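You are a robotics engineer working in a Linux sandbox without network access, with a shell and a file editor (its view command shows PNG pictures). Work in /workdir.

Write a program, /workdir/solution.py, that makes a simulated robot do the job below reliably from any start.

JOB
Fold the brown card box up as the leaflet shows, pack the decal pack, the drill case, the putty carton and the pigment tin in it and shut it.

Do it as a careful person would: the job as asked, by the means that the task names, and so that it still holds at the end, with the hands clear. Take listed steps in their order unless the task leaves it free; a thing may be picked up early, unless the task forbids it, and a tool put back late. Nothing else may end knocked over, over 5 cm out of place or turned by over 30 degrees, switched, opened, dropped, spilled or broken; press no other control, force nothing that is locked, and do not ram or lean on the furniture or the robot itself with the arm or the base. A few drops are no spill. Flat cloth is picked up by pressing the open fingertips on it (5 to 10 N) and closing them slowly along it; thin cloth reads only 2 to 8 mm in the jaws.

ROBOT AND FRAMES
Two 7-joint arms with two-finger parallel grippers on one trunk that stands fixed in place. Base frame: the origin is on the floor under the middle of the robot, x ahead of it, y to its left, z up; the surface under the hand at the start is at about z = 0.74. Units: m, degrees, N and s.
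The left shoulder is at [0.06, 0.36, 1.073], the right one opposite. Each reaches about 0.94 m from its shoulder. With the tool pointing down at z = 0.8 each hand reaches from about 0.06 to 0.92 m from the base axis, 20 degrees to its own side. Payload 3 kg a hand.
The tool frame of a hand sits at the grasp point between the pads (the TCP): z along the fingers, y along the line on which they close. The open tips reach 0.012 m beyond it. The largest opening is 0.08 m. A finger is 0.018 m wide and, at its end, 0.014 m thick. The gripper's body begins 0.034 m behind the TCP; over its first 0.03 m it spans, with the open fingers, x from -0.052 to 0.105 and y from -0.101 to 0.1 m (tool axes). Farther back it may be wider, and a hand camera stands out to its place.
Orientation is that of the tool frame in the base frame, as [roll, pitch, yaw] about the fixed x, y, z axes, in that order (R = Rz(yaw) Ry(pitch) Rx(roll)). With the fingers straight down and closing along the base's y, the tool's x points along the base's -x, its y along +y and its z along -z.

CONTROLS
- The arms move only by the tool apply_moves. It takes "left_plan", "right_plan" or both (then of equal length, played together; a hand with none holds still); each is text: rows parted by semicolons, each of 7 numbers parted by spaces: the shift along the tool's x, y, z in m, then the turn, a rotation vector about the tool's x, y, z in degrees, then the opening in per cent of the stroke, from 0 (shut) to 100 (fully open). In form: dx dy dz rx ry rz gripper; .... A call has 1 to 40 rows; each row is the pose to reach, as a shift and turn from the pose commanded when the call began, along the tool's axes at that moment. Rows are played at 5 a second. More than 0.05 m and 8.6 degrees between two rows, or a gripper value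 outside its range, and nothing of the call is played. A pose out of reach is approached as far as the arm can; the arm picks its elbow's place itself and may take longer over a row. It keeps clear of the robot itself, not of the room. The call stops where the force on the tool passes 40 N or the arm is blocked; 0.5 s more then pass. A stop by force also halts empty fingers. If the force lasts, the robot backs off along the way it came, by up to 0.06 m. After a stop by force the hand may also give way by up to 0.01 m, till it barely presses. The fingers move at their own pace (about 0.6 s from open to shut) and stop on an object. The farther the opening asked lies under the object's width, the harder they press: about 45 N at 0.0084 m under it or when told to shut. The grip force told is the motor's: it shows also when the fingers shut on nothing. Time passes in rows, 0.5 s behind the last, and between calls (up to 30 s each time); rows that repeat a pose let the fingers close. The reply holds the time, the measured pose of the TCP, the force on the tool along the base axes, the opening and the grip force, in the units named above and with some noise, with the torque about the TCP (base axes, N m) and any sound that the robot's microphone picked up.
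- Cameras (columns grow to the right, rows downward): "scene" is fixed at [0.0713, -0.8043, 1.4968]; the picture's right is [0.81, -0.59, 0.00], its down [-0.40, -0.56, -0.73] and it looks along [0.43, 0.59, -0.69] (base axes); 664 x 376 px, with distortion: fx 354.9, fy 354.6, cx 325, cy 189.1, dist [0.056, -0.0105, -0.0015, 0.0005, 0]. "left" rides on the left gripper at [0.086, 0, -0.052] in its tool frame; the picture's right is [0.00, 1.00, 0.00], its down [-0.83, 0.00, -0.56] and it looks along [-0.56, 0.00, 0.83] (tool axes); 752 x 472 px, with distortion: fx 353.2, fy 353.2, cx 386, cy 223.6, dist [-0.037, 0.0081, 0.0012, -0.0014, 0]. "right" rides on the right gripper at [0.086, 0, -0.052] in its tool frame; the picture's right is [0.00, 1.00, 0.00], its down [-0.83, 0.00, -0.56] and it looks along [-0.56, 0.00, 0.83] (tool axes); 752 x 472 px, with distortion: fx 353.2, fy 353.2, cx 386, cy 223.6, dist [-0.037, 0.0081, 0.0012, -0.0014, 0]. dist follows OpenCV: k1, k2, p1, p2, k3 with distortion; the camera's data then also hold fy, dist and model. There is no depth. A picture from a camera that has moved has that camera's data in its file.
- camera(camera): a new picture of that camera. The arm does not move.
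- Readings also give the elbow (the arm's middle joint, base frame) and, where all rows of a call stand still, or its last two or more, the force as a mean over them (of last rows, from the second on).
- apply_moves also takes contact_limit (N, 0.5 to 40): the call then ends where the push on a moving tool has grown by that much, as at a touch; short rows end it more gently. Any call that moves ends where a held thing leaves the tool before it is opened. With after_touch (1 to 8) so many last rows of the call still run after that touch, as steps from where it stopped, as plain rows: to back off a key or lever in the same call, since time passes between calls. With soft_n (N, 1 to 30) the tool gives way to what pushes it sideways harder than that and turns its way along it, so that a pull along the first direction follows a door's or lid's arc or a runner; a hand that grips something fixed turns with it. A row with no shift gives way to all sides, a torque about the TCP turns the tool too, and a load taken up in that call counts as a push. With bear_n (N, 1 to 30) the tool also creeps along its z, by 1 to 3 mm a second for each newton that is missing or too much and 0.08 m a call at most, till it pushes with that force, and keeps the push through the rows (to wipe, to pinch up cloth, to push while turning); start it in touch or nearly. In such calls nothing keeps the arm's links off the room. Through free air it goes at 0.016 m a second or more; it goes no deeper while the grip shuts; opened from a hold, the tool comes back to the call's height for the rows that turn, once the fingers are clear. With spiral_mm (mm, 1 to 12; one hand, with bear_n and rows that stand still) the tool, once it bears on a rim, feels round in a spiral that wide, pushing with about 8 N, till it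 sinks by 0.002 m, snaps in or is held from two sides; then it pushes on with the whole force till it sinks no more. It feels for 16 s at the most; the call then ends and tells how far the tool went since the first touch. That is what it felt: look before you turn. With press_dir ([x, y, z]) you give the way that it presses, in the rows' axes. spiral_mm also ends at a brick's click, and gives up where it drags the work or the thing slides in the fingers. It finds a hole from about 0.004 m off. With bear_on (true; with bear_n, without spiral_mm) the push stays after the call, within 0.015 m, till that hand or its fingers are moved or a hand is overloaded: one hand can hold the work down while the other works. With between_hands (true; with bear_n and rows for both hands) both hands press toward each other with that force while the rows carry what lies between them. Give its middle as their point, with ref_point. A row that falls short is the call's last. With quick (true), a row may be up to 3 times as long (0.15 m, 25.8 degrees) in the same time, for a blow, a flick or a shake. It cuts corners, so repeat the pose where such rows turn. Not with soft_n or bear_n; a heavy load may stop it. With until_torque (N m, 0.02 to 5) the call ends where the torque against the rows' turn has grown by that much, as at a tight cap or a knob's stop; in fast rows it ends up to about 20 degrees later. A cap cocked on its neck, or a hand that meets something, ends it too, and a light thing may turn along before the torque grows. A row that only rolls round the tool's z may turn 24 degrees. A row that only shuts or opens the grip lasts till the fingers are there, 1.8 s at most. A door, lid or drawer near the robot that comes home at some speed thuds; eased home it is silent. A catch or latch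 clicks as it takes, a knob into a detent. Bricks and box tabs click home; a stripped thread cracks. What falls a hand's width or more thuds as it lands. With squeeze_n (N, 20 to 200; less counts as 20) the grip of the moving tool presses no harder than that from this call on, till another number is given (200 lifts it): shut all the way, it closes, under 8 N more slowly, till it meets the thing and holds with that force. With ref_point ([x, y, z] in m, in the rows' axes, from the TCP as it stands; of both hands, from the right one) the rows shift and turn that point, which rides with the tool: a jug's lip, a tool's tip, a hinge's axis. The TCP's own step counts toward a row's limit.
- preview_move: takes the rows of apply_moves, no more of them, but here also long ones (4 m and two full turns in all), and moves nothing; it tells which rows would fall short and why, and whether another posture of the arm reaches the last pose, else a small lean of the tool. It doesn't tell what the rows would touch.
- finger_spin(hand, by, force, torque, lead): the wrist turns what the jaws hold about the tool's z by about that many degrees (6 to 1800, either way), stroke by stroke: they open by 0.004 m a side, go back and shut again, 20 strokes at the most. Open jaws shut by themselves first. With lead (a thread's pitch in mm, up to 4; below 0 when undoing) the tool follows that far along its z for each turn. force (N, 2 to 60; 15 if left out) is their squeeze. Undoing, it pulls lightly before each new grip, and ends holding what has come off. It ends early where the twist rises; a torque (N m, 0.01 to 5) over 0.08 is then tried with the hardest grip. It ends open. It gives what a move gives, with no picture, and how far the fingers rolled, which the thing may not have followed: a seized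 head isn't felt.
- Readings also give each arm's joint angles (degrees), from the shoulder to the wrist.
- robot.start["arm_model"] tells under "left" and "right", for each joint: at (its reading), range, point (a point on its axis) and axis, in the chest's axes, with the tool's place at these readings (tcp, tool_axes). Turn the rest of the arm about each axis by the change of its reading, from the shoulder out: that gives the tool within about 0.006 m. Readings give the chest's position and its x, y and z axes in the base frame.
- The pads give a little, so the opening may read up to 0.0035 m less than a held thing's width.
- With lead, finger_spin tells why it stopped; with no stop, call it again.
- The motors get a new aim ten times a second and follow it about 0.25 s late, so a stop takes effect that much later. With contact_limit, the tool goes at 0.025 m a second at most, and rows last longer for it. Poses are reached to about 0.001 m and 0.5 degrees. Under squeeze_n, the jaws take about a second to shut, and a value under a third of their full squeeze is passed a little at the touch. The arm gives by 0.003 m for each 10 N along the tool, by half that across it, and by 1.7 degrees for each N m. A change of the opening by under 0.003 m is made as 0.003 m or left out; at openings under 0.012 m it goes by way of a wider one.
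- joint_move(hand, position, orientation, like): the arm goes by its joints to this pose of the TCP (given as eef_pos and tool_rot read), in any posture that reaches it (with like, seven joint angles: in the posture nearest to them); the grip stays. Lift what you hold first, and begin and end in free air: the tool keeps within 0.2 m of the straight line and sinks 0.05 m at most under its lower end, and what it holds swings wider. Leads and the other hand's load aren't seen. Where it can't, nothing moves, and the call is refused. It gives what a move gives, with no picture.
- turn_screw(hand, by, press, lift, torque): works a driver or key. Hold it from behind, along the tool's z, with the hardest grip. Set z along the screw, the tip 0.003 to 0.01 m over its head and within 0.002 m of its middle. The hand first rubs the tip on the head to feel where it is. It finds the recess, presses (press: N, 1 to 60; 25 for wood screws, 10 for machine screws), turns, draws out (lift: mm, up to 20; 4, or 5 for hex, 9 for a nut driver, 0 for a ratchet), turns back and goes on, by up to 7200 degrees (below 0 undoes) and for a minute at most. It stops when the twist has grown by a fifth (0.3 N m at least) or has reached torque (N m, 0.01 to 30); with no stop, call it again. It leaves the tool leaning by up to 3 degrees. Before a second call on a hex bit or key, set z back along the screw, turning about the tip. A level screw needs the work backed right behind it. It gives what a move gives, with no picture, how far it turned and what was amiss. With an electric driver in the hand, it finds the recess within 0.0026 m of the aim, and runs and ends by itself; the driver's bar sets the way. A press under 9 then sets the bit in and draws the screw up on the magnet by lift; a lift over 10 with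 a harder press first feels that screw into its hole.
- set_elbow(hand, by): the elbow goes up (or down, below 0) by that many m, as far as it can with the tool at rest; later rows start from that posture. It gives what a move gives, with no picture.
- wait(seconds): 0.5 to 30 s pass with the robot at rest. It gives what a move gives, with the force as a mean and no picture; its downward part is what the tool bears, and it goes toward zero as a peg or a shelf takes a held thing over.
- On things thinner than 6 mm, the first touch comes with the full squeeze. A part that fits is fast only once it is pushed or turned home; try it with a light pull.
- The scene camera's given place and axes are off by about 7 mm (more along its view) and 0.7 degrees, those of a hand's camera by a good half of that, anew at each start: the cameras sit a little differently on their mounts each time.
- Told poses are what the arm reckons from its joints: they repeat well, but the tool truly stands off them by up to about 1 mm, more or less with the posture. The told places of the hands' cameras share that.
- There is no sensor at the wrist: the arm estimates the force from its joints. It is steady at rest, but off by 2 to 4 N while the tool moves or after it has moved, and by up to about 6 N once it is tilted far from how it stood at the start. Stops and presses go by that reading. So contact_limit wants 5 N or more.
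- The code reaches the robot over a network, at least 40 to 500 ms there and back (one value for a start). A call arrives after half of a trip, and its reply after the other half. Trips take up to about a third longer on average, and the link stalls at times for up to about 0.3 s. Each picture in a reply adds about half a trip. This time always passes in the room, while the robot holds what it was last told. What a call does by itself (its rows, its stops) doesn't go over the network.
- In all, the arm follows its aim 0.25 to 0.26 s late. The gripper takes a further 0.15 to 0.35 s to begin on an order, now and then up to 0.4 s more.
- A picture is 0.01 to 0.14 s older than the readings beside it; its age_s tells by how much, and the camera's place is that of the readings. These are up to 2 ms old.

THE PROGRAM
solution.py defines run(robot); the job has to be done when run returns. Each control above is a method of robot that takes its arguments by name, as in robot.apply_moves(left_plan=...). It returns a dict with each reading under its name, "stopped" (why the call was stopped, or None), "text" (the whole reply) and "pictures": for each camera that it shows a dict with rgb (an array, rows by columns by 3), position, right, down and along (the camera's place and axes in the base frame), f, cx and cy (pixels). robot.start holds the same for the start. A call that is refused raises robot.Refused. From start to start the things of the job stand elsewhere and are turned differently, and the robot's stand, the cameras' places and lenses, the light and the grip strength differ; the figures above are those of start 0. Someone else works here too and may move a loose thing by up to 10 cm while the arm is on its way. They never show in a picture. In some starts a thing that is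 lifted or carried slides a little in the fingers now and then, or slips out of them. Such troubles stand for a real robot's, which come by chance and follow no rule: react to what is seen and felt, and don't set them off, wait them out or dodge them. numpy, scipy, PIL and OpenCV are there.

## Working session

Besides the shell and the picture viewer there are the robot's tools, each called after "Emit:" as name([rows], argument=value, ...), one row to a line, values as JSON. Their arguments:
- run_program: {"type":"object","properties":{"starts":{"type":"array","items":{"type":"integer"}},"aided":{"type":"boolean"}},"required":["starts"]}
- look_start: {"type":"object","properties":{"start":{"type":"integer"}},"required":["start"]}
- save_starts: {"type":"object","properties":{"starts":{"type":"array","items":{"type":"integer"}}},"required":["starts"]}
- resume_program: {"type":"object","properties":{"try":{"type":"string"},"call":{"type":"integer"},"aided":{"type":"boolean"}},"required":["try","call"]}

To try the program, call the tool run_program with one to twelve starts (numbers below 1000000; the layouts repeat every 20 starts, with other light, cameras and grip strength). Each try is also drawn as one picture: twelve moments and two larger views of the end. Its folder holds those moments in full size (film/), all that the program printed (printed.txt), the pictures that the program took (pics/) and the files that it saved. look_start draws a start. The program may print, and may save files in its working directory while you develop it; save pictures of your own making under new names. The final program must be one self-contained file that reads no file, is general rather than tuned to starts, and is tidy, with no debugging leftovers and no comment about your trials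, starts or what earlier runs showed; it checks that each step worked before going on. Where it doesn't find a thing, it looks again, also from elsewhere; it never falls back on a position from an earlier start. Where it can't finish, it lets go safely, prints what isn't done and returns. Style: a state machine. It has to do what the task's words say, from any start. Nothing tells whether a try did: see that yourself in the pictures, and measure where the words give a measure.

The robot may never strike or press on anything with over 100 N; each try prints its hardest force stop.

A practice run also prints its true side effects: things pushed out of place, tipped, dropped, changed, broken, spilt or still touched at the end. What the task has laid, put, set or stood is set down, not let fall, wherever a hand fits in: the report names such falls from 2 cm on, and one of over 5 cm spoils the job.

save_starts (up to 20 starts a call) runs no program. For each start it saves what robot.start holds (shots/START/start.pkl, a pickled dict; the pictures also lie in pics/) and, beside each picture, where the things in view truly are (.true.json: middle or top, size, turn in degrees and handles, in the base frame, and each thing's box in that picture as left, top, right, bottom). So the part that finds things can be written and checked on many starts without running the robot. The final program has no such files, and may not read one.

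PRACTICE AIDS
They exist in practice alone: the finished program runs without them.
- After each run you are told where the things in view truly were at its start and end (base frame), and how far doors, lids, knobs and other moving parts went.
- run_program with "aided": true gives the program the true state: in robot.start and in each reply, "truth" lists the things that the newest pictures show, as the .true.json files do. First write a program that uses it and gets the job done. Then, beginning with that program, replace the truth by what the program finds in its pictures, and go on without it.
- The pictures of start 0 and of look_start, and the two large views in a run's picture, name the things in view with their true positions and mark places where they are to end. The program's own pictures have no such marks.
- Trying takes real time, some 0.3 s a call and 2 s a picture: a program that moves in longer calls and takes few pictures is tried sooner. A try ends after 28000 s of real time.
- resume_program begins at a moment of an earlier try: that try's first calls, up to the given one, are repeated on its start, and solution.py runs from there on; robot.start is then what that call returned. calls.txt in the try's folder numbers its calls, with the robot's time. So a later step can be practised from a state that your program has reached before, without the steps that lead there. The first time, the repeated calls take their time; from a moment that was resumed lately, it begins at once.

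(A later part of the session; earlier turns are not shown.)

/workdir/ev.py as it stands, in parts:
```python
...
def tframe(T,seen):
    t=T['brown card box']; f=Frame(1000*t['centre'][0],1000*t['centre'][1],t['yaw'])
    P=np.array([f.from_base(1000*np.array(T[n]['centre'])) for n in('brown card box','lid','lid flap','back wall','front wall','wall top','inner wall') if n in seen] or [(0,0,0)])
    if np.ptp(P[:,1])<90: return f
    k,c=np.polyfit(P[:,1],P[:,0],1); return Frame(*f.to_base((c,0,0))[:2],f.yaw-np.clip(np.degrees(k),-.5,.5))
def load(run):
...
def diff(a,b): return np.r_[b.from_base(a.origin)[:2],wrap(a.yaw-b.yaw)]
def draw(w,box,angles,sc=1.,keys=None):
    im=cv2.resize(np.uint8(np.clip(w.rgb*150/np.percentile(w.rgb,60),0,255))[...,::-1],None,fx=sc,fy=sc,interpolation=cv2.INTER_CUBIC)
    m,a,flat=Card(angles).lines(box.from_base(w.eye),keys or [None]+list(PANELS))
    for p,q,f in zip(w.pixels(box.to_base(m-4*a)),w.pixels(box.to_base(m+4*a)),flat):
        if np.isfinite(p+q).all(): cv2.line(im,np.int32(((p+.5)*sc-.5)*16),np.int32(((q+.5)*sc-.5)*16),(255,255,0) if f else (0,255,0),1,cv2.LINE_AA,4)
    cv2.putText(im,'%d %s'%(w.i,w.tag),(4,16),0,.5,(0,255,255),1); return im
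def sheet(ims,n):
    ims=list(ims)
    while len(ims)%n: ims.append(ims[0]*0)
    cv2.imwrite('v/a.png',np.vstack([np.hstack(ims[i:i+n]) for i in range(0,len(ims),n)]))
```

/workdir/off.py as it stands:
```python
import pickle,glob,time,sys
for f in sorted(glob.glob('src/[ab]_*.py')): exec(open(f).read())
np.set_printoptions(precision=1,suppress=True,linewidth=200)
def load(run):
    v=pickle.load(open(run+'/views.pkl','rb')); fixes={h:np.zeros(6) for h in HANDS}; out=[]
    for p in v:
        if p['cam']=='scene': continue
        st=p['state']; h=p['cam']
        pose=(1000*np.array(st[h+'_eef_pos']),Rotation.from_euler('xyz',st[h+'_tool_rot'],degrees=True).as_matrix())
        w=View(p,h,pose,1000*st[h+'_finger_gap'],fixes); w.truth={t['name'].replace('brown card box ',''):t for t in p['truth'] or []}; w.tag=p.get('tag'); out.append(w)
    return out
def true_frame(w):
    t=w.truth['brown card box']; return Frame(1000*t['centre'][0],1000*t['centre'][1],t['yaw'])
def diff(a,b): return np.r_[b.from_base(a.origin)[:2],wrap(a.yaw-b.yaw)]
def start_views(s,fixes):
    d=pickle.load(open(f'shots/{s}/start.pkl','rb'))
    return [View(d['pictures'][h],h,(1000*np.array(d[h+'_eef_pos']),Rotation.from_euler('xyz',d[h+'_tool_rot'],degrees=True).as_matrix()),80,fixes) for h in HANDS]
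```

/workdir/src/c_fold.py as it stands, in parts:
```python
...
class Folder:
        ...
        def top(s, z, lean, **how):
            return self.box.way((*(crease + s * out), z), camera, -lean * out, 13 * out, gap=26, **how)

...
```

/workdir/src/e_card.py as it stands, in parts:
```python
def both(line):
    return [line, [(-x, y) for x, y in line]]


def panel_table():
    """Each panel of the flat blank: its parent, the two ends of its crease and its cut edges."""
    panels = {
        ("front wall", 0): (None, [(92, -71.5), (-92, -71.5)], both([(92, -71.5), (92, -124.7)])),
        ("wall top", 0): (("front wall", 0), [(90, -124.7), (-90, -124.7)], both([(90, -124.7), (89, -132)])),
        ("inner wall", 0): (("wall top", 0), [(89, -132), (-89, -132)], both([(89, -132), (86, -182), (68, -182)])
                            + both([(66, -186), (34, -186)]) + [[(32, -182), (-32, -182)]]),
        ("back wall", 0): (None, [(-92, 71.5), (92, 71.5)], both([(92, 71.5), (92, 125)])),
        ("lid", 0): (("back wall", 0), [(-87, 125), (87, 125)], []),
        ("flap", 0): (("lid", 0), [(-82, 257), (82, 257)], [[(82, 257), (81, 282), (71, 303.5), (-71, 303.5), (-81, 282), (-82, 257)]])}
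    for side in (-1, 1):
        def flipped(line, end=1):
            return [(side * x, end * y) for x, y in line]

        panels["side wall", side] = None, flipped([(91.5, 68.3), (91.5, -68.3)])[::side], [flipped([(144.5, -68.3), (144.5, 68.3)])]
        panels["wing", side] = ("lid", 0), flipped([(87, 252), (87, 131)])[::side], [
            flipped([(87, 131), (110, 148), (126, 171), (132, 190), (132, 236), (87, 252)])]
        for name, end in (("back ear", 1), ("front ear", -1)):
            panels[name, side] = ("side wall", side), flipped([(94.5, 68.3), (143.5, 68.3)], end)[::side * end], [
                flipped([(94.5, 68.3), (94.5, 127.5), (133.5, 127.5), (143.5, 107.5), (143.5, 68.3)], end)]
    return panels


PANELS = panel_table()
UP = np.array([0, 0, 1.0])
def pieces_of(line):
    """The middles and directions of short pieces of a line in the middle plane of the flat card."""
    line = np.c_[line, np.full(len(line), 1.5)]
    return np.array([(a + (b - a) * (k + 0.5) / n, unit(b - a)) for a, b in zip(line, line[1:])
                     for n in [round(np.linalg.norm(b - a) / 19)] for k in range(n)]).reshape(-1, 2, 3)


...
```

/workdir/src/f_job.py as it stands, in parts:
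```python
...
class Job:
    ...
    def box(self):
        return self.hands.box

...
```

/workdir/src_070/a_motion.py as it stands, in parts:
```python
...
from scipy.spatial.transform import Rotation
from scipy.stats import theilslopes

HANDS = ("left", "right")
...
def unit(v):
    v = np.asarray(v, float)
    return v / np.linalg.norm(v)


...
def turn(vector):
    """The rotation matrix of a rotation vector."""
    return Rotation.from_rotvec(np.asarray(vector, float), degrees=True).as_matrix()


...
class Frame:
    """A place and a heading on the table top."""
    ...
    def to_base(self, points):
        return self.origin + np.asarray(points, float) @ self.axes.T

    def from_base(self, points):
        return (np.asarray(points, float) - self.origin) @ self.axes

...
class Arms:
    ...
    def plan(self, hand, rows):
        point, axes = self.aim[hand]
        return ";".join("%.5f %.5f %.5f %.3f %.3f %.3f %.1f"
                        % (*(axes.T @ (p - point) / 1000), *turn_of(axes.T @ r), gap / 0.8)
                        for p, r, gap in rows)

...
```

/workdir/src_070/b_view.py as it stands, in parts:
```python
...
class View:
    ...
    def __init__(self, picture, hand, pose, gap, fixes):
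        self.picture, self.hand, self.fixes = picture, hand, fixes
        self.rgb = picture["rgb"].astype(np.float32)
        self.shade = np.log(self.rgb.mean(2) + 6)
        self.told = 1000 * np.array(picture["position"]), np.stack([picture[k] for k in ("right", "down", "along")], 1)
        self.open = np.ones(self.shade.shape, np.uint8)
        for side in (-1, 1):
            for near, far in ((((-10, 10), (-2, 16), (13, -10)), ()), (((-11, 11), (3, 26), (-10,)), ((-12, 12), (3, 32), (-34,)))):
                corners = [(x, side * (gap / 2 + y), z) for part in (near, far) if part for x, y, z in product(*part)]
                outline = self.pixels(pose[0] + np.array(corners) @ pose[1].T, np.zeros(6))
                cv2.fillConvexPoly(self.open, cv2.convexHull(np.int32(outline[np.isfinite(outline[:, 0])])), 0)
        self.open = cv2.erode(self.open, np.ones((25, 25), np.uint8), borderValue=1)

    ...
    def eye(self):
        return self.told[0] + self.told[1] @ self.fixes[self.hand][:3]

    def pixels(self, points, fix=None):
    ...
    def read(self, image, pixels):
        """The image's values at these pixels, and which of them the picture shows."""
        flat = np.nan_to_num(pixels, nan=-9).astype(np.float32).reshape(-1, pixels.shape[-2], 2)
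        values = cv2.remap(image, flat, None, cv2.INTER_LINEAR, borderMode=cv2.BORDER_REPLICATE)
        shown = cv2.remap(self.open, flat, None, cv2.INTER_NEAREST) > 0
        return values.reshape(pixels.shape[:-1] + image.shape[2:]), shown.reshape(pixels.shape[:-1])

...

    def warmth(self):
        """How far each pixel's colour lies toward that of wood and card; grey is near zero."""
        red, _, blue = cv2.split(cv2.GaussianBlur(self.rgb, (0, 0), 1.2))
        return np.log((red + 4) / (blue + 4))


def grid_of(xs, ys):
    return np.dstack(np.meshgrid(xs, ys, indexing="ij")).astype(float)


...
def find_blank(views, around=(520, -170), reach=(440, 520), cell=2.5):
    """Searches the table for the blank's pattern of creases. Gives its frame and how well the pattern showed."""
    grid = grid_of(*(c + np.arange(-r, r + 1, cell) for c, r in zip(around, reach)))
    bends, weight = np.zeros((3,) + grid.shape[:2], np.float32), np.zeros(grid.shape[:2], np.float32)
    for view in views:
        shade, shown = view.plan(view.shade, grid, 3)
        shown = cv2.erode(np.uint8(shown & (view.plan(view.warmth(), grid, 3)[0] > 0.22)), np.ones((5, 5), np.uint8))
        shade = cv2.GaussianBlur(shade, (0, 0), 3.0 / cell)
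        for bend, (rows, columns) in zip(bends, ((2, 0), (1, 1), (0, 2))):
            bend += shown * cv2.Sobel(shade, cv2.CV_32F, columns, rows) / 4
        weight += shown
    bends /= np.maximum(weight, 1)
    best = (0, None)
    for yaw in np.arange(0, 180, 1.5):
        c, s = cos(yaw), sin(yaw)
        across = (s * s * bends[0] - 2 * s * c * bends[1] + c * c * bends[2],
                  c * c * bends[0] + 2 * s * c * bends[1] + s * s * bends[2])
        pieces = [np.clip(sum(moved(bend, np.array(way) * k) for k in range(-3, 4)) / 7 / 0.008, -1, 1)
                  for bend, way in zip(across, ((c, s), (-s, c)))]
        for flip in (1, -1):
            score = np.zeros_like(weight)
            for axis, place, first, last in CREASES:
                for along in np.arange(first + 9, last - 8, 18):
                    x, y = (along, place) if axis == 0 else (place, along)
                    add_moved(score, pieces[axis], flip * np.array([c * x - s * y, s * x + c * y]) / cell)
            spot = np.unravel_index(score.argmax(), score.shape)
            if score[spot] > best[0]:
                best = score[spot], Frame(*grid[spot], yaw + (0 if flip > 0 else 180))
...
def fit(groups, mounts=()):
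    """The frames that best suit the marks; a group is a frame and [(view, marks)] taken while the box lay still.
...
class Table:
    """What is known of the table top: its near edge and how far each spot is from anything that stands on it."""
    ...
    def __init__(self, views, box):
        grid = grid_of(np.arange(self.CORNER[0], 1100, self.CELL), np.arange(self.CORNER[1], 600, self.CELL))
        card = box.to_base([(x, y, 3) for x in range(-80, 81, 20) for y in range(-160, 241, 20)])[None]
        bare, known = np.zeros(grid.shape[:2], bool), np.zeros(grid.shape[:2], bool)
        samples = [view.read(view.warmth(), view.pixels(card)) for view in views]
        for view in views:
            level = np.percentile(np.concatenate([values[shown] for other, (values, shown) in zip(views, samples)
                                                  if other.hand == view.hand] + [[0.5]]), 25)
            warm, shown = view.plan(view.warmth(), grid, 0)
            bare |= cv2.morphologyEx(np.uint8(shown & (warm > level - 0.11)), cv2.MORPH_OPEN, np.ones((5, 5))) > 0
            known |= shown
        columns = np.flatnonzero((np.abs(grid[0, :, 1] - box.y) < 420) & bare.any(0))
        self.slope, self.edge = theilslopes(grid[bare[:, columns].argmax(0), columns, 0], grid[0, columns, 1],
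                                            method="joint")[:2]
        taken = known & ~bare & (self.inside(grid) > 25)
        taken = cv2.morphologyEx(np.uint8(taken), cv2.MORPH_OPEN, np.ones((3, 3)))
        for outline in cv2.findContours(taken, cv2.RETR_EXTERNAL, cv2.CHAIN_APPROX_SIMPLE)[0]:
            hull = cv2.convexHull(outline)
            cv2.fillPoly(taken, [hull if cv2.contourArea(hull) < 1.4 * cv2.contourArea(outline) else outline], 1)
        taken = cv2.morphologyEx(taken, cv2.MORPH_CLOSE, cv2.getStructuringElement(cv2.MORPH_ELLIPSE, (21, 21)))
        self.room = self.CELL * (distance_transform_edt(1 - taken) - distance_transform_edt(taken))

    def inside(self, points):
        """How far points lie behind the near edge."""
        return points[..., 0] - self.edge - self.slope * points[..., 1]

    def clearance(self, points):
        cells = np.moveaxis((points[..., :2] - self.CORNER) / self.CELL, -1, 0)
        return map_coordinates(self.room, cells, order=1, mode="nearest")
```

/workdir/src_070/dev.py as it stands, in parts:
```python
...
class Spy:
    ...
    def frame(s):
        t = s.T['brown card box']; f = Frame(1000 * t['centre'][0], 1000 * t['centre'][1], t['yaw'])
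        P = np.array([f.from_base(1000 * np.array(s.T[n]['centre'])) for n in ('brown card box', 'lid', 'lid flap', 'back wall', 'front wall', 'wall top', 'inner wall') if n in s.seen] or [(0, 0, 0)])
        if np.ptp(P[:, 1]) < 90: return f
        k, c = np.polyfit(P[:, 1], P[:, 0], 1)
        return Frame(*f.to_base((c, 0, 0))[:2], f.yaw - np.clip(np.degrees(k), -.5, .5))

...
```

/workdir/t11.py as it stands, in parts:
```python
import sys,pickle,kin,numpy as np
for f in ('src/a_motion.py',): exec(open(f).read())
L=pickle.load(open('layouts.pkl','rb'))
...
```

```bash
cd /workdir; for r in 070_start33 070_start21 072_start20 072_start23 072_start31 072_start39 072_start38; do echo $r; grep -E -B1 -A1 ' lifted ' runs/$r/log.txt | head -3 | cut -c1-150; done; grep -h -E ' (up|rest) ' runs/072_*/log.txt | grep -o 'S[+-]=[0-9]*' | tr '\n' ' '; cat t15.py
```

```text
070_start33
#133 341s lag 0.3 table 0.9 l[0 -151 2] g80 F[2 -1 8]
#135 346s lifted l[-1 -129 38] g80 F[1 -10 3] r[0 198 5] g80 F[-2 3 26] T=20 I=17 | box [-0. 2. -0.] 
#136 352s gripped l[0 -125 20] g2 F[-2 4 0] F=6 T=65
070_start21
#239 506s lag 0.3 table 0.3 l[0 -150 2] g80 F[-1 -1 6]
#241 510s lifted l[-1 -127 37] g80 F[0 -12 4] r[0 200 5] g80 F[0 8 24] T=22 I=18 | box [-0.4 3.1 -0.2] 
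   >> 242 ['stopped in row 25 (right hand): the force on the tool passed its limit at 40 N (the readings are from after the stop); the command']
072_start20
#119 231s lag 0.8 table 1.3 l[0 -151 3] g80 F[1 -1 9]
#121 235s lifted l[-1 -127 38] g80 F[-1 -12 4] r[0 199 5] g80 F[-3 5 20] T=21 I=17 | box [0.6 2. -0. ] 
#122 241s gripped l[0 -124 21] g3 F[-1 3 1] F=4 T=70
072_start23
#115 270s lag 0.5 table 1.0 l[0 -151 3] g80 F[1 -1 10]
#117 274s lifted l[-1 -129 38] g80 F[0 -11 2] r[0 199 5] g80 F[-2 4 19] F=3 T=18 I=15 | box [-0.6 3.1 -0.2] 
#118 280s gripped l[1 -124 20] g3 F[1 7 0] F=7 T=64 I=18
072_start31
#110 233s lag -0.1 table 0.6 l[0 -150 2] g80 F[2 -1 11]
#112 237s lifted l[0 -127 38] g80 F[-1 -10 5] r[1 199 5] g80 F[-1 6 23] T=22 I=16 | box [0.3 3. -0.2] 
#113 243s gripped l[0 -124 20] g3 F[1 6 2] F=5 T=69 I=14
072_start39
#118 246s lag -0.2 table 1.1 l[0 -150 3] g80 F[2 -1 8]
#120 249s lifted l[-1 -128 39] g80 F[0 -11 2] r[0 200 5] g80 F[-2 4 22] F=3 T=20 I=16 | box [0.1 2. -0.2] 
#121 256s gripped l[1 -124 19] g3 F[0 5 0] F=6 T=68
072_start38
#130 259s lag 0.2 table 1.2 l[-1 -151 3] g80 F[0 -2 6]
#132 262s lifted l[-2 -130 39] g80 F[0 -10 1] r[0 198 5] g80 F[-3 2 20] F=6 T=15 I=14 | box [-0.2 2. -0.2] 
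#133 269s gripped l[-1 -128 19] g0 F[0 1 -1] F=1 T=1 I=1
S+=44 S+=17 S-=44 S-=17 S+=45 S+=18 S-=45 S-=18 S+=43 S+=17 S-=44 S-=17 S-=45 S-=18 S+=40 S+=15 S+=43 S+=16 S-=45 S-=18 S-=45 S-=18 S+=40 S+=15 import off,glob,numpy as np,sys
from off import *
exec(open('src/c_fold.py').read()); exec(open('src/d_plan.py').read())
ims=[]
for l in (0,4,9,2):
    g=sorted(glob.glob('runs/063_start%d'%(l+20))+glob.glob('runs/015_start%d'%l))
    vs=load(g[-1]); top=[v for v in vs if v.tag and 'survey' in v.tag] or vs[:2]; b=true_frame([v for v in top if v.hand=='right'][0])
    T=Table(top+start_views(l,vs[0].fixes),b)
    grid=grid_of(np.arange(1000,120,-2.5),np.arange(400,-600,-2.5)); im=np.zeros(grid.shape[:2]+(3,))
    for v in top:
        a,sh=v.plan(v.rgb,grid,0); im[sh]=a[sh]
    im[np.abs(T.clearance(grid))<3]=(255,0,0); im[np.abs(T.inside(grid))<2]=(255,255,0); ims.append(im)
    for hand in HANDS:
        end=end_of(hand,b.yaw); side=1; place=(b.x,b.y,b.yaw)
        print(l,hand,T.clearance(spread(*place,[(245,30*end),(245,75*end),(165,160*end)])),strain(hand,spread(*place,[(165,52*end),(65,25*end)])),strain(OTHER[hand],spread(*place,[(22,-140*end),(0,-207*end)])))
cv2.imwrite('v/a.png',np.hstack(ims)[...,::-1])
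```

```bash
cd /workdir; cat > t21.py <<'E'
from ev import *
ims=[]
for run in sys.argv[1:]:
    vs=load(run); top=[v for v in vs if 'survey' in v.tag or v.tag.strip()=='0']; b=[v for v in top if v.true][-1].true
    T=Table(top,b)
    grid=grid_of(np.arange(1000,120,-2.5),np.arange(500,-620,-2.5)); im=np.zeros(grid.shape[:2]+(3,))
    for v in top:
        a,sh=v.plan(v.rgb,grid,0); im[sh]=a[sh]*150/np.percentile(v.rgb,60)
    im[np.abs(T.clearance(grid))<3]=(255,0,0); im[np.abs(T.inside(grid))<2]=(255,255,0); ims.append(np.clip(im,0,255)[...,::-1])
sheet(ims,3)
E
python t21.py 072_start20 072_start23 072_start29 072_start31 072_start38 072_start39; grep -n -E 'slid|handle' runs/072_start29/log.txt | cut -c1-120
```

```text
19:#35 68s handle l[-201 -241 230] g80 F[-1 0 0] r[92 0 28] g2 F[0 0 2] | box [0.8 -1.3 0.1] 
20:#36 71s slid r[93 0 28] g3 F[0 -1 1][ WARN:0@5.275] global loadsave.cpp:1063 imwrite_ Unsupported depth image for selected encoder is fallbacked to CV_8U.
```

View /workdir/v/a.png

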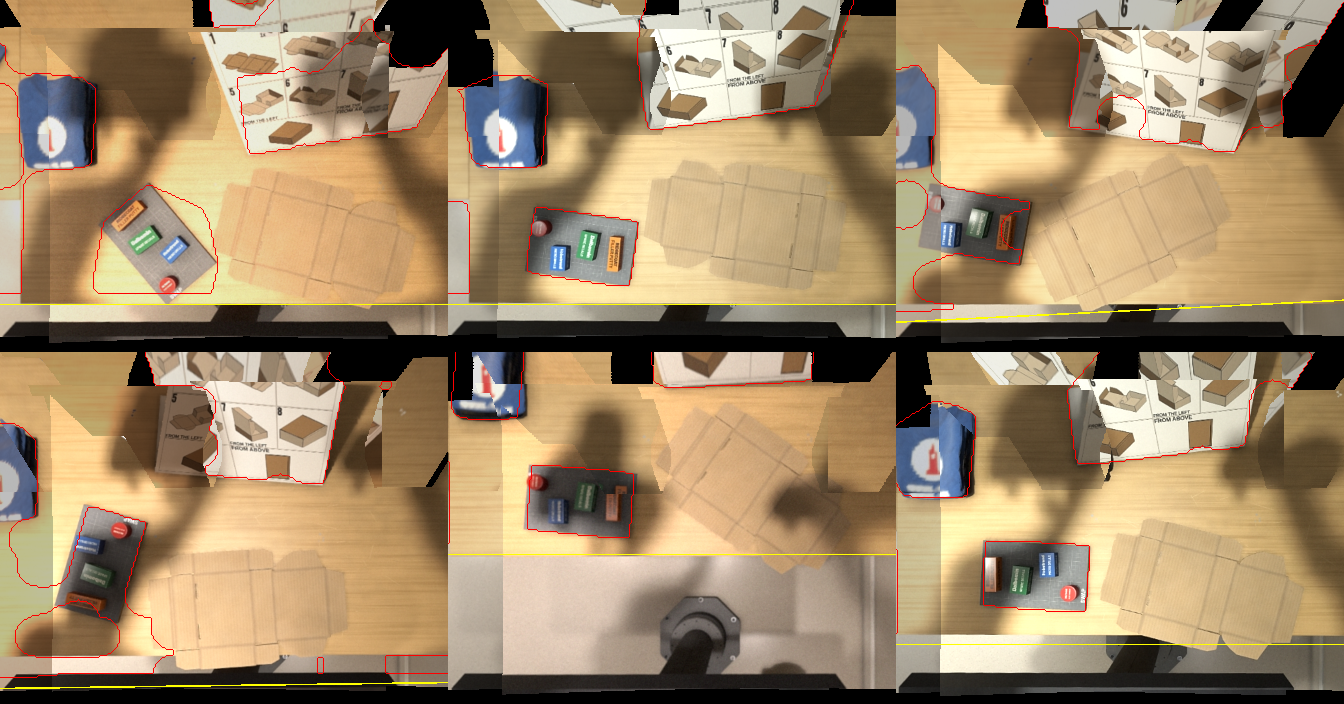

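```bash
cd /workdir; cat > t22.py <<'E'
from ev import *
ims=[]
for run in sys.argv[1:]:
    vs=load(run); top=[v for v in vs if 'survey' in v.tag]
    grid=grid_of(np.arange(1000,120,-4),np.arange(500,-620,-4))
    for v in top[:2]:
        r,g,b=cv2.split(cv2.GaussianBlur(v.rgb,(0,0),1.2)); y=np.log((g+4)/(b+4))
        a,sh=v.plan(y,grid,0); m=np.percentile(a[sh],70)
        im=cv2.applyColorMap(np.uint8(np.clip((a-m+.45)/.6*255,0,255)),cv2.COLORMAP_JET); im[~sh]=0; cv2.putText(im,'%.2f'%m,(4,14),0,.5,(255,255,255)); ims.append(im)
sheet(ims,4)
E
python t22.py 072_start20 072_start23 072_start29 072_start31 072_start38 072_start39
```

```text
(no output)
```

View /workdir/v/a.png

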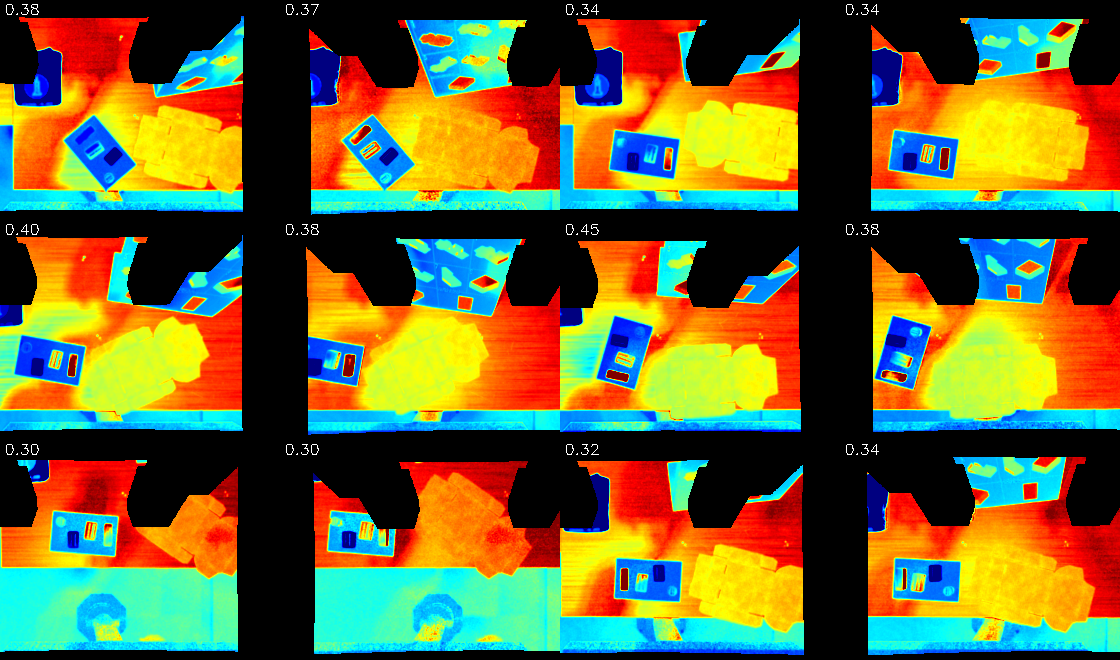

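```bash
cd /workdir; cat > t23.py <<'E'
import pickle,sys,numpy as np
for run in sys.argv[1:]:
    v=pickle.load(open('runs/'+run+'/views.pkl','rb')); last=np.zeros(3); ll=None; print(run)
    for i,p in enumerate(v):
        b=p.get('box'); o=''
        if b is not None and np.abs(np.array(b)-last).max()>9: last=np.array(b); o+=' box %s'%last.round().astype(int)
        l=p['all'].get('box leaflet')
        if l and (ll is None or np.abs(np.array(l['centre'])-ll).max()>.002): ll=np.array(l['centre']); o+=' leaflet %s %d'%((ll*1000).round().astype(int),l['yaw'])
        if o: print('  ',i,p['tag'],o,np.int32(p['state']['right_joint angles']))
E
python t23.py 072_start20 072_start23 072_start38
```

```text
072_start20
   0 0   leaflet [ 741 -312  873] -81 [  7 -18   8 136   2  61  13]
   4 5 find_box [('side crease', 1)]  box [ 414 -226  166] [  3 -28 -18 171  -1  35 -87]
   11 38 find_box [('side crease', -1)]  box [ 385 -290  177] [  9 -14 -15 155 -19  39 -78]
   19 77 find_box [('back ear', 1)]  box [ 510 -230  180] leaflet [ 761 -305  873] -84 [ 63 -15 -54 149 -29  45 -57]
   25 95 hold [('front ear', 1)]  box [ 508 -225 -180] [  12   27  -18  137   55   28 -146]
   27 107 find_box [('front ear', -1)]  box [ 400 -260 -177] [  22  -20  -43  160  -10   38 -102]
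   33 142 grip [('wing', 1)]  box [ 480 -240  189] [  26    2  -40  143  -11   31 -103]
   34 149 find_box [('wing', 1)]  box [ 480 -240 -171] [ 126   -2 -140  143  -17   32  -99]
   47 193 grip [('wing', -1)]  box [ 440 -230  180] [ -2  -9 -14 157 -19  31 -89]
   66 259 shut [('lid', 0)]  box [ 447 -232 -179] [ -3  18  18  72   4 123  17]
072_start23
   0 0   leaflet [ 800 -192  873] -82 [  5   2   3 115   0  62   8]
   4 5 find_box [('side crease', 1)]  box [ 435 -302  352] [ -2  -7  -5 148 -13  40 -78]
   9 24 hold [('side wall', 1)]  box [ 434 -293   -9] [  2 -11  -1 153 -12  40 -70]
   11 43 find_box [('side crease', -1)]  box [ 465 -370  186] [-64   4  52 137 -17  39 -95]
   13 50 hold [('side crease', -1)]  box [ 466 -373 -174] [-64   4  51 137 -17  39 -95]
   24 103 find_box [('front ear', -1)]  box [ 485 -240 -171] [  48    0  -58  142   12   40 -119]
072_start38
   4 5 find_box [('side crease', 1)]  box [ 692 -220  145] [ -1   6   0 135  12  33 -66]
   13 46 find_box [('side crease', -1)]  box [ 605 -220  183] [ -7  21  12 109 -16  50 -78]
   15 52 hold [('side crease', -1)]  box [ 605 -221 -177] [ -7  21  12 110 -16  50 -77]
   26 104 find_box [('front ear', -1)]  box [ 615 -180 -165] [ -16   21   15  112    2   48 -108]
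   30 122 find_box [('front wall', 0)]  box [ 595 -180 -180] [ -12   10    9  129   10   41 -100]
   32 128 hold [('front wall', 0)]  box [ 596 -179  180] [ -16   33   12  126   19   23 -113]
   41 180 hold [('front wall', 0)]  box [ 595 -216  179] [ -24   34   15  125   14   24 -113]
   44 199 find_box [('inner wall', 0)]  box [ 595 -180  180] [-21  10  18 129   7  40 -98]
```

```bash
cd /workdir; cp -r src src_072; python - <<'E'
s=open('src/b_view.py').read()
s=s.replace('''        self.shade = np.log(self.rgb.mean(2) + 6)
''','''        self.shade, self.logs = np.log(self.rgb.mean(2) + 6), np.log(self.rgb + 6)
        red, green, blue = cv2.split(np.log(cv2.GaussianBlur(self.rgb, (0, 0), 1.2) + 4))
        self.redness, self.warmth = red - green, green - blue     # wood and card are warm, grey and white are not
''')
a=s.index('    def warmth(self):'); b=s.index('def grid_of')
s=s[:a].rstrip()+'\n\n\n'+s[b:]
s=s.replace("(view.plan(view.warmth(), grid, 3)[0] > 0.22)","(view.plan(view.warmth, grid, 3)[0] > 0.17)")
s=s.replace('''        flat = np.nan_to_num(pixels, nan=-9)''','''        if not pixels.size:
            return np.zeros(pixels.shape[:-1] + image.shape[2:]), np.zeros(pixels.shape[:-1], bool)
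        flat = np.nan_to_num(pixels, nan=-9)''')
a=s.index('        samples = [view.read(view.warmth()'); b=s.index('        taken = known & ~bare')
s=s[:a]+'''        for view in views:
            colours = np.dstack([view.warmth, view.shade])
            samples, shown = view.read(colours, view.pixels(card))
            if shown.sum() > 20:
                plan, seen = view.plan(colours, grid, 0)
                warmer, lighter = np.moveaxis(plan - np.median(samples[shown], 0), -1, 0)
                wood = seen & (warmer > -0.12 - np.clip(0.13 * lighter, -0.06, 0.05))
                bare |= cv2.morphologyEx(np.uint8(wood), cv2.MORPH_OPEN, np.ones((5, 5))) > 0
                known |= seen
        columns = np.flatnonzero(np.abs(grid[0, :, 1] - box.y) < 450)
        rise = gaussian_filter1d(np.where(known, bare - 0.5, 0)[:, columns], 2, axis=0, order=1)
        _, self.slope, self.edge = max(
            (map_coordinates(rise, [(edge + slope * grid[0, columns, 1] - self.CORNER[0]) / self.CELL,
                                    range(len(columns))], order=1).sum(), slope, edge)
            for slope in np.arange(-0.1, 0.101, 0.01) for edge in np.arange(150, box.x, 2.5))
'''+s[b:]
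open('src/b_view.py','w').write(s)
s=open('src/a_motion.py').read().replace("from scipy.stats import theilslopes\n","")
open('src/a_motion.py','w').write(s)
E
cat > t21.py <<'E'
from ev import *
ims=[]
for run in sys.argv[1:]:
    vs=load(run); top=[v for v in vs if 'survey' in v.tag or v.tag.strip()=='0']; b=[v for v in top if v.true][-1].true
    f,s=find_blank([v for v in top if 'survey' in v.tag][1:2]); T=Table(top,b); print(run,'%.2f'%s,diff(f,b),T.edge,round(T.slope,2),end='; ')
    grid=grid_of(np.arange(1000,120,-3.5),np.arange(500,-620,-3.5)); im=np.zeros(grid.shape[:2]+(3,))
    for v in top:
        a,sh=v.plan(v.rgb,grid,0); im[sh]=a[sh]*150/np.percentile(v.rgb,60)
    im[np.abs(T.clearance(grid))<4]=(255,0,0); im[np.abs(T.inside(grid))<2.5]=(255,255,0); ims.append(np.uint8(np.clip(im,0,255))[...,::-1])
sheet(ims,4)
E
ls -d runs/06[89]* runs/07* | tr '\n' ' '; python t21.py 072_start20 072_start23 072_start29 072_start31 072_start38 072_start39 071_start21 071_start33 070_start22 070_start29 070_start20 070_start38
```

```text
runs/068_start20 runs/068_start21 runs/068_start23 runs/068_start33 runs/068_start38 runs/069_start20 runs/069_start21 runs/069_start33 runs/069_start38 runs/070_start21 runs/070_start33 runs/070_start38 runs/071_start20 runs/071_start21 runs/071_start23 runs/071_start33 runs/071_start38 runs/072_start20 runs/072_start23 runs/072_start29 runs/072_start31 runs/072_start38 runs/072_start39 072_start20 0.93 [ 1.2 -0.7  0.5] 240.0 -0.0; 072_start23 1.00 [-1.9 -0.8 -1. ] 240.0 -0.0; 072_start29 0.98 [ 1.8 -0.8  0. ] 240.0 -0.0; 072_start31 0.97 [ 0.5 -0.   0.5] 240.0 -0.0; 072_start38 0.98 [0.9 1.3 0.5] 490.0 -0.0; 072_start39 0.98 [-1.1  0.2 -1. ] 290.0 -0.0; 071_start21 0.97 [1.8 0.2 0. ] 285.0 -0.0; 071_start33 0.97 [ 0.5 -0.5  0.5] 290.0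 -0.0; Traceback (most recent call last):
  File "/workdir/t21.py", line 4, in <module>
    vs=load(run); top=[v for v in vs if 'survey' in v.tag or v.tag.strip()=='0']; b=[v for v in top if v.true][-1].true
  File "/workdir/ev.py", line 12, in load
    v=pickle.load(open('runs/'+run+'/views.pkl','rb')); fixes=dict([p for p in v if p.get('fixes')][-1]['fixes']); out=[]
                  ~~~~^^^^^^^^^^^^^^^^^^^^^^^^^^^^^^^
FileNotFoundError: [Errno 2] No such file or directory: 'runs/070_start22/views.pkl'
```

```bash
cd /workdir; python t21.py 072_start20 072_start23 072_start29 072_start31 072_start38 072_start39 071_start21 071_start33 >/dev/null
```

```text
(no output)
```

View /workdir/v/a.png

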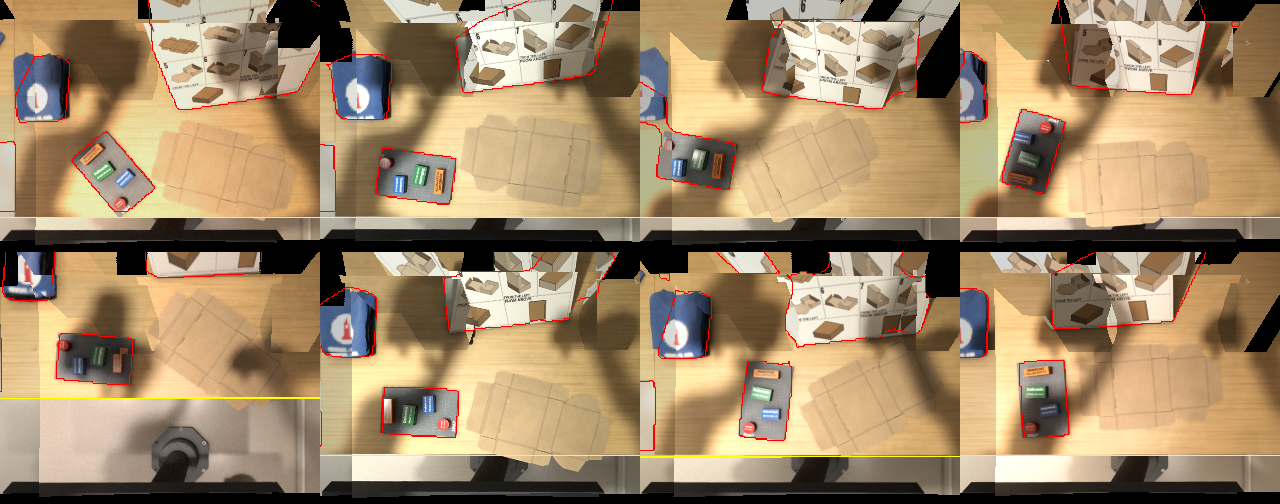

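```bash
cd /workdir; python - <<'E'
s=open('src/e_card.py').read()
a=s.index('PANELS = panel_table()')
s=s[:a]+'''def pieces_of(lines, height=1.5, length=19):
    """The middles and directions of short pieces of level lines."""
    lines = [np.c_[line, np.full(len(line), height)] for line in lines]
    pieces = [(a + (b - a) * (k + 0.5) / n, unit(b - a)) for line in lines for a, b in zip(line, line[1:])
              for n in [round(np.linalg.norm(b - a) / length)] for k in range(n)]
    return np.array(pieces).reshape(-1, 2, 3).transpose(1, 0, 2)


def outline_of(key):
    _, crease, cuts = PANELS[key]
    corners = crease + sum(cuts, []) + sum((other[1] for other in PANELS.values() if other[0] == key), [])
    return cv2.convexHull(np.float32(corners))[:, 0].astype(float)


def family(key):
    """A panel and all that hang on it."""
    return [key] + [child for other in PANELS if PANELS[other][0] == key for child in family(other)]


UP = np.array([0, 0, 1.0])
PANELS = panel_table()
OUTLINES = {key: outline_of(key) for key in PANELS} | {None: np.array([(92, 72), (-92, 72), (-92, -72), (92, -72)], float)}
PIECES = {key: (pieces_of([crease]), pieces_of(cuts)) for key, (_, crease, cuts) in PANELS.items()}
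SLOTS = pieces_of(both([(32, -64.5), (68, -64.5)]), 3)


class Card:
    """The card with its panels at given angles, in the frame of the box; those that are unsure don't count as edges."""

    faint = 0.025

    def __init__(self, angles, unsure=()):
        self.angles, self.unsure = angles, unsure
        self.places = {None: (np.eye(3), np.zeros(3))}
        for key, (parent, crease, _) in PANELS.items():
            first, last = np.c_[crease, (1.5, 1.5)]
            axes, shift = self.places[parent]
            folded = axes @ turn(angles[key] * unit(last - first))
            self.places[key] = folded, shift + (axes - folded) @ first

    def lines(self, eye):
        """The pieces of edges that show from eye: their middles, directions and whether they are flat creases."""
        found = [(*SLOTS, False)]
        for key in PANELS:
            if key in self.unsure:
                continue
            (axes, shift), (crease, (middles, alongs)) = self.places[key], PIECES[key]
            seen, out = (eye - shift) @ axes, alongs[:, [1, 0, 2]] * (1, -1, 0)
            out *= np.sign((out[:, :2] * (middles[:, :2] - OUTLINES[key].mean(0))).sum(1, keepdims=True))
            behind = (out * (seen - middles)).sum(1, keepdims=True) < 0.05 * np.linalg.norm(seen - middles, axis=1, keepdims=True)
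            found.append((shift + (middles + behind * 1.5 * np.sign(seen[2]) * UP) @ axes.T, alongs @ axes.T, False))
            faces, flat = np.array([axes[:, 2], self.places[PANELS[key][0]][0][:, 2]]), abs(self.angles[key]) < 12
            middles = shift + crease[0] @ axes.T
            inside = all(faces @ (eye - middles[0]) > 0)
            if inside or not flat:
                corner = 1.5 * faces.sum(0) / max(1 + faces[0] @ faces[1], 0.5) * (1 if inside else -0.8)
                found.append((middles + corner, crease[1] @ axes.T, flat))
        middles, alongs = (np.vstack([part[k] for part in found]) for k in (0, 1))
        shown = ~self.hides(middles, eye)
        return middles[shown], alongs[shown], np.concatenate([np.full(len(part[0]), part[2]) for part in found])[shown]

    def hides(self, points, eye):
        hidden = np.zeros(len(points), bool)
        for key, (axes, shift) in self.places.items():
            near, far, outline = (points - shift) @ axes, (eye - shift) @ axes, OUTLINES[key]
            share = (1.5 - near[:, 2]) / (far[2] - near[:, 2] + 1e-9)
            hits, sides = (near + share[:, None] * (far - near))[:, None, :2] - outline, np.roll(outline, -1, 0) - outline
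            hidden |= (share > 0.004) & (share < 1) & (sides[:, 0] * hits[..., 1] > sides[:, 1] * hits[..., 0]).all(1)
        return hidden


def profiles(view, frame, shape, reach):
    """How much each piece of a shape's edges looks like an edge or a crease at offsets across it, in steps of half a mm.

    Gives the middles of the pieces that the picture shows, their pixels, the pixel step of 1 mm across them and the evidence.
    """
    middles, alongs, flat = shape.lines(frame.from_base(view.eye))
    first, pixels, last = (view.pixels(frame.to_base(middles + k * alongs)) for k in (-7, 0, 7))
    run = last - first
    length = np.linalg.norm(run, axis=1, keepdims=True) + 1e-9
    size = np.linalg.norm(frame.to_base(middles) - view.eye, axis=1, keepdims=True) / view.picture["f"]
    across = run[:, ::-1] * (1, -1) / length / size
    offsets = np.arange(-reach - 8, reach + 8.1, 0.5)
    spots = pixels[:, None, None] + run[:, None, None] * np.linspace(-0.55, 0.55, 9)[:, None, None] + across[:, None, None] * offsets[:, None]
    colour, shown = view.read(view.logs, spots)
    colour, shown = colour.mean(1), shown.all(1)
    good = shown[:, len(offsets) // 2] & (length * size > 4)[:, 0]
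    step = 3.1 * (gaussian_filter1d(colour, 2.4, 1, order=1) - gaussian_filter1d(colour, 7, 1, order=1))
    edge = np.sqrt((step ** 2 + (9 * gaussian_filter1d(colour, 3, 1, order=2)) ** 2).mean(2))
    edge = gaussian_filter1d(edge / (edge + shape.faint), 1.5)
    dark = 36 * gaussian_filter1d(colour.mean(2), 6, order=2)
    evidence = np.where(flat[:, None], 0.4 * dark / (np.abs(dark) + 0.015), edge - gaussian_filter1d(edge, 12))
    return middles[good], pixels[good], across[good], (evidence * shown)[good, 16:-16]


def vote(views, frame, shape, reach, swing):
    """The frame within reach and swing of this one at which a shape's edges show best, with their summed and mean evidence."""
    shifts = np.linspace(-reach, reach, 21)
    moves = np.stack(np.meshgrid(shifts, shifts, np.linspace(-swing, swing, 11)), -1).reshape(-1, 3)
    span = int(reach + 3 * swing + 3)
    found = [profiles(view, frame, shape, span) for view in views]
    pivot, score = np.vstack([part[0] for part in found] + [[0, 0, 0]]).mean(0), np.zeros(len(moves))
    for view, (middles, pixels, across, evidence) in zip(views, found):
        steps = (1, 0, 0), (0, 1, 0), np.radians(np.cross(UP, middles - pivot))
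        slopes = np.array([((view.pixels(frame.to_base(middles + step)) - pixels) * across).sum(1) for step in steps])
        places = np.rint(2 * (span + moves @ np.nan_to_num(slopes / (across ** 2).sum(1)))).astype(int)
        score += evidence[np.arange(len(evidence)), np.clip(places, 0, 4 * span)].sum(1)
    x, y, yaw = moves[score.argmax()]
    return (Frame(*frame.to_base(pivot + (x, y, 0) - turn((0, 0, yaw)) @ pivot)[:2], frame.yaw + yaw),
            score.max(), score.max() / max(sum(len(part[0]) for part in found), 1))


def edge_marks(view, frame, shape, reach=3):
    """The marks for fit() of the edges that show within reach of where the shape has them."""
    middles, pixels, across, evidence = profiles(view, frame, shape, reach)
    peak = np.clip(evidence.argmax(1), 1, 4 * reach - 1)
    before, top, after = (evidence[np.arange(len(peak)), peak + k] for k in (-1, 0, 1))
    off = peak / 2 - reach + 0.25 * (after - before) / np.maximum(2 * top - before - after, 1e-9)
    found = (top > 0.05) & (top >= before) & (top >= after)
    return middles[found], (pixels + across * off[:, None])[found], (across / (across ** 2).sum(1, keepdims=True))[found]


def support(views, box, angles):
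    """How well the pictures bear out the card with its panels at these angles."""
    card = Card(angles)
    return sum(profiles(view, box, card, 1)[3].mean(1).sum() for view in views)


def read_angles(views, box, angles, ranges):
    """The angles that the pictures bear out best, the panels being tried one after the other, each within its range."""
    for key, (low, high) in ranges.items():
        for trials in (np.linspace(low, high, int((high - low) / 4) + 2), None):
            trials = angles[key] + np.linspace(-3, 3, 5) if trials is None else trials
            scores = [support(views, box, angles | {key: angle}) - 0.004 * abs(angle - angles[key]) for angle in trials]
            angles = angles | {key: trials[np.argmax(scores)]}
    return angles
'''
open('src/e_card.py','w').write(s)
s=open('ev.py').read().replace("Card(angles).lines(box.from_base(w.eye),keys or [None]+list(PANELS))","(keys or Card(angles)).lines(box.from_base(w.eye))")
open('ev.py','w').write(s)
E
cat > t20.py <<'E'
from ev import *
rng=np.random.default_rng(0); R={}
for run in sys.argv[1:]:
    vs=load(run)
    for w in vs[4:]:
        if w.true is None or 'brown card box' not in w.seen or w.told[0][2]>1100 or 'pick' in w.tag: continue
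        t0=time.time(); ang=dict(w.angles); card=Card(ang); b=Frame(w.true.x+rng.uniform(-12,12),w.true.y+rng.uniform(-12,12),w.true.yaw+rng.uniform(-4,4))
        b,s,_=vote([w],b,card,22,6); b,s,m=vote([w],b,card,4,1.5)
        k=edge_marks(w,b,card); b=fit([(b,[(w,k)])])[0][0]; t1=time.time()-t0
        bad=Frame(*w.true.to_base((rng.choice([-1,1])*rng.uniform(35,80),rng.uniform(-80,80),0))[:2],w.true.yaw+rng.uniform(-10,10)); bad=vote([w],bad,card,22,6)[0]; _,s2,m2=vote([w],bad,card,4,1.5)
        stage='shut' if ang['lid',0]>50 else 'tray' if ang['back wall',0]>20 else 'lid' if ang['front wall',0]>80 else 'walls'
        R.setdefault((stage,w.hand,w.tag.split()[1]),[]).append([*np.abs(diff(b,w.true)),s,m*10,s2,m2*10,t1*10])
for k,v in sorted(R.items()):
    v=np.array(v); print(k,len(v),'err med',np.median(v[:,:3],0),'max',v[:,:3].max(0),'good min',v[:,3:5].min(0),'med',np.median(v[:,3:5],0),'bad max',v[:,5:7].max(0))
E
python t20.py 072_start20 072_start23 072_start29 072_start31 072_start38 072_start39 070_start21 070_start33
```

```text
('lid', 'left', 'find_box') 5 err med [1.5 0.9 0.1] max [1.8 1.5 0.2] good min [22.6  1.6] med [23.3  1.7] bad max [4.9 0.4]
('lid', 'left', 'fold') 6 err med [0.5 0.4 0.2] max [1.7 0.8 0.4] good min [22.2  1.6] med [23.7  1.7] bad max [6.2 0.5]
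('lid', 'right', 'find_box') 5 err med [2.3 0.6 0.1] max [2.7 0.9 0.2] good min [22.   1.8] med [22.5  1.9] bad max [8.6 0.8]
('lid', 'right', 'fold') 18 err med [0.8 0.6 0.2] max [2.7 1.3 0.8] good min [15.8  1.4] med [20.4  1.7] bad max [7.4 0.8]
('lid', 'right', 'grip') 12 err med [1.7 0.4 0.1] max [2.7 1.8 0.5] good min [19.6  1.7] med [22.3  1.8] bad max [6.6 0.6]
('shut', 'left', 'find_box') 4 err med [2.7 0.4 0.2] max [3.2 0.8 0.5] good min [10.8  1.4] med [11.2  1.4] bad max [3.  0.4]
('shut', 'right', 'find_box') 4 err med [1.2 1.1 0.2] max [1.7 2.4 0.3] good min [5.1 1.2] med [7.2 1.4] bad max [2.8 0.9]
('tray', 'left', 'find_box') 15 err med [0.6 0.2 0.2] max [1.9 1.  0.9] good min [13.3  1.4] med [17.3  1.6] bad max [7.9 0.8]
('tray', 'left', 'put') 33 err med [1.  1.3 0.2] max [3.5 3.1 0.9] good min [9.6 1.3] med [11.9  1.6] bad max [6.7 0.9]
('tray', 'left', 'shut') 4 err med [0.8 0.4 0.3] max [1.3 0.4 0.6] good min [18.4  1.6] med [18.6  1.7] bad max [8.9 0.9]
('tray', 'right', 'find_box') 15 err med [6.1 1.6 0.6] max [22.2  3.1  7.2] good min [1.3 0.4] med [4.3 0.9] bad max [5.3 1.1]
('walls', 'left', 'find_box') 53 err med [0.9 0.5 0.2] max [2.2 1.6 0.5] good min [17.   1.5] med [29.7  1.7] bad max [11.9  0.8]
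('walls', 'left', 'fold') 29 err med [0.4 0.6 0.2] max [1.7 1.4 0.4] good min [21.3  1.3] med [25.1  1.7] bad max [11.1  0.8]
('walls', 'left', 'hold') 37 err med [0.7 0.5 0.2] max [1.6 1.3 0.4] good min [19.4  1.2] med [26.   1.6] bad max [10.1  0.6]
('walls', 'right', 'find_box') 53 err med [1.  0.7 0.1] max [2.5 1.8 0.5] good min [19.1  1.5] med [24.2  1.7] bad max [11.9  0.9]
('walls', 'right', 'fold') 42 err med [0.7 0.6 0.2] max [2.8 1.7 0.5] good min [19.6  1.4] med [22.4  1.6] bad max [10.9  0.8]
('walls', 'right', 'hold') 35 err med [0.7 0.7 0.2] max [2.6 2.  0.5] good min [16.5  1.2] med [22.4  1.6] bad max [9.7 0.8]
```

```bash
cd /workdir; cat > t24.py <<'E'
from ev import *
def errs(vs):
    o={h:[] for h in HANDS}
    for w in vs:
        card=Card(w.angles); b=vote([w],w.true,card,4,1.5)[0]; b=fit([(b,[(w,edge_marks(w,b,card))])])[0][0]; o[w.hand].append(diff(b,w.true))
    return ' '.join('%s %s±%s'%(h[0],np.mean(o[h],0),np.std(o[h],0)) for h in HANDS).replace('  ',' ')
for run in sys.argv[1:]:
    vs=load(run); use=[w for w in vs[6:] if 'brown card box' in w.seen and w.told[0][2]<1100 and w.angles['back wall',0]<20]
    print(run,errs(use))
    groups=[]
    for a,b in zip(vs[2:],vs[3:]):
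        if (a.hand,b.hand)==HANDS and a.tag.split()[1] in('find_box','survey') and b.angles['back wall',0]<20 and len(groups)<7:
            card=Card(b.angles); f=vote([a,b],b.true,card,4,1.5)[0]; groups.append((f,[(w,edge_marks(w,f,card)) for w in (a,b)]))
    groups[:2]=[(groups[1][0],groups[0][1]+groups[1][1])]
    t0=time.time(); fit(groups,HANDS); print('   %d %.1fs   '%(len(groups),time.time()-t0),errs(use))
E
python t24.py 072_start20 072_start23 072_start29 072_start31 072_start38 072_start39 070_start21 070_start33
```

```text
072_start20 l [-1.4 1.  0. ]±[0.4 0.3 0.1] r [-2.3 0.6 -0. ]±[0.3 0.3 0.1]
   6 0.2s    l [-0.1 -0.2 0.2]±[0.3 0.3 0.1] r [-0.3 -0.5 0.2]±[0.4 0.5 0.1]
072_start23 l [-0.2 0. -0.2]±[0.4 0.5 0.1] r [-0.3 -0.4 -0.3]±[0.4 0.4 0.1]
   6 0.2s    l [ 0.3 0.2 -0.1]±[0.4 0.5 0.1] r [ 0.2 -0.3 -0.1]±[0.5 0.5 0.1]
072_start29 l [0.8 0.4 0.1]±[0.3 0.6 0.1] r [ 0.3 -0.7 0.1]±[0.4 0.5 0.1]
   6 0.2s    l [1.4 0.4 0.2]±[0.3 0.6 0.1] r [ 1. -0.2 0.1]±[0.5 0.5 0.1]
072_start31 l [-0.2 -0.9 0.2]±[0.3 0.5 0.1] r [-0.5 -1.3 0.2]±[0.3 0.4 0.1]
   5 0.2s    l [-0.6 0.1 -0.1]±[0.2 0.4 0.1] r [-0.7 0.1 -0.1]±[0.3 0.5 0.1]
072_start38 l [0. 0.2 0.2]±[0.5 0.4 0.1] r [-1.6 0.8 0. ]±[0.4 0.4 0.1]
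   6 0.2s    l [-0.2 1.7 0. ]±[0.5 0.4 0.1] r [-1.  1.4 -0.1]±[0.3 0.4 0.1]
072_start39 l [-1.  0.7 -0.2]±[0.4 0.3 0.1] r [-0.9 0.6 -0.2]±[0.4 0.4 0.1]
   6 0.2s    l [-0.9 0.7 -0.3]±[0.3 0.3 0.1] r [-0.9 0.5 -0.3]±[0.5 0.4 0.1]
070_start21 l [-1.1 0.1 -0.3]±[0.4 0.5 0.1] r [-0.8 -0.7 -0.3]±[0.7 0.3 0.2]
   6 0.2s    l [ 0.1 -0.3 -0.1]±[0.2 0.6 0.1] r [ 0.3 -1. -0.2]±[0.6 0.3 0.1]
070_start33 l [-0.5 -0.3 0.1]±[0.2 0.4 0.1] r [-0.6 -0.2 0. ]±[0.4 0.4 0.2]
   2 0.0s    l [-0.4 -0.7 0.1]±[0.3 0.4 0.1] r [-0.4 -1.1 0.1]±[0.4 0.3 0.2]
```

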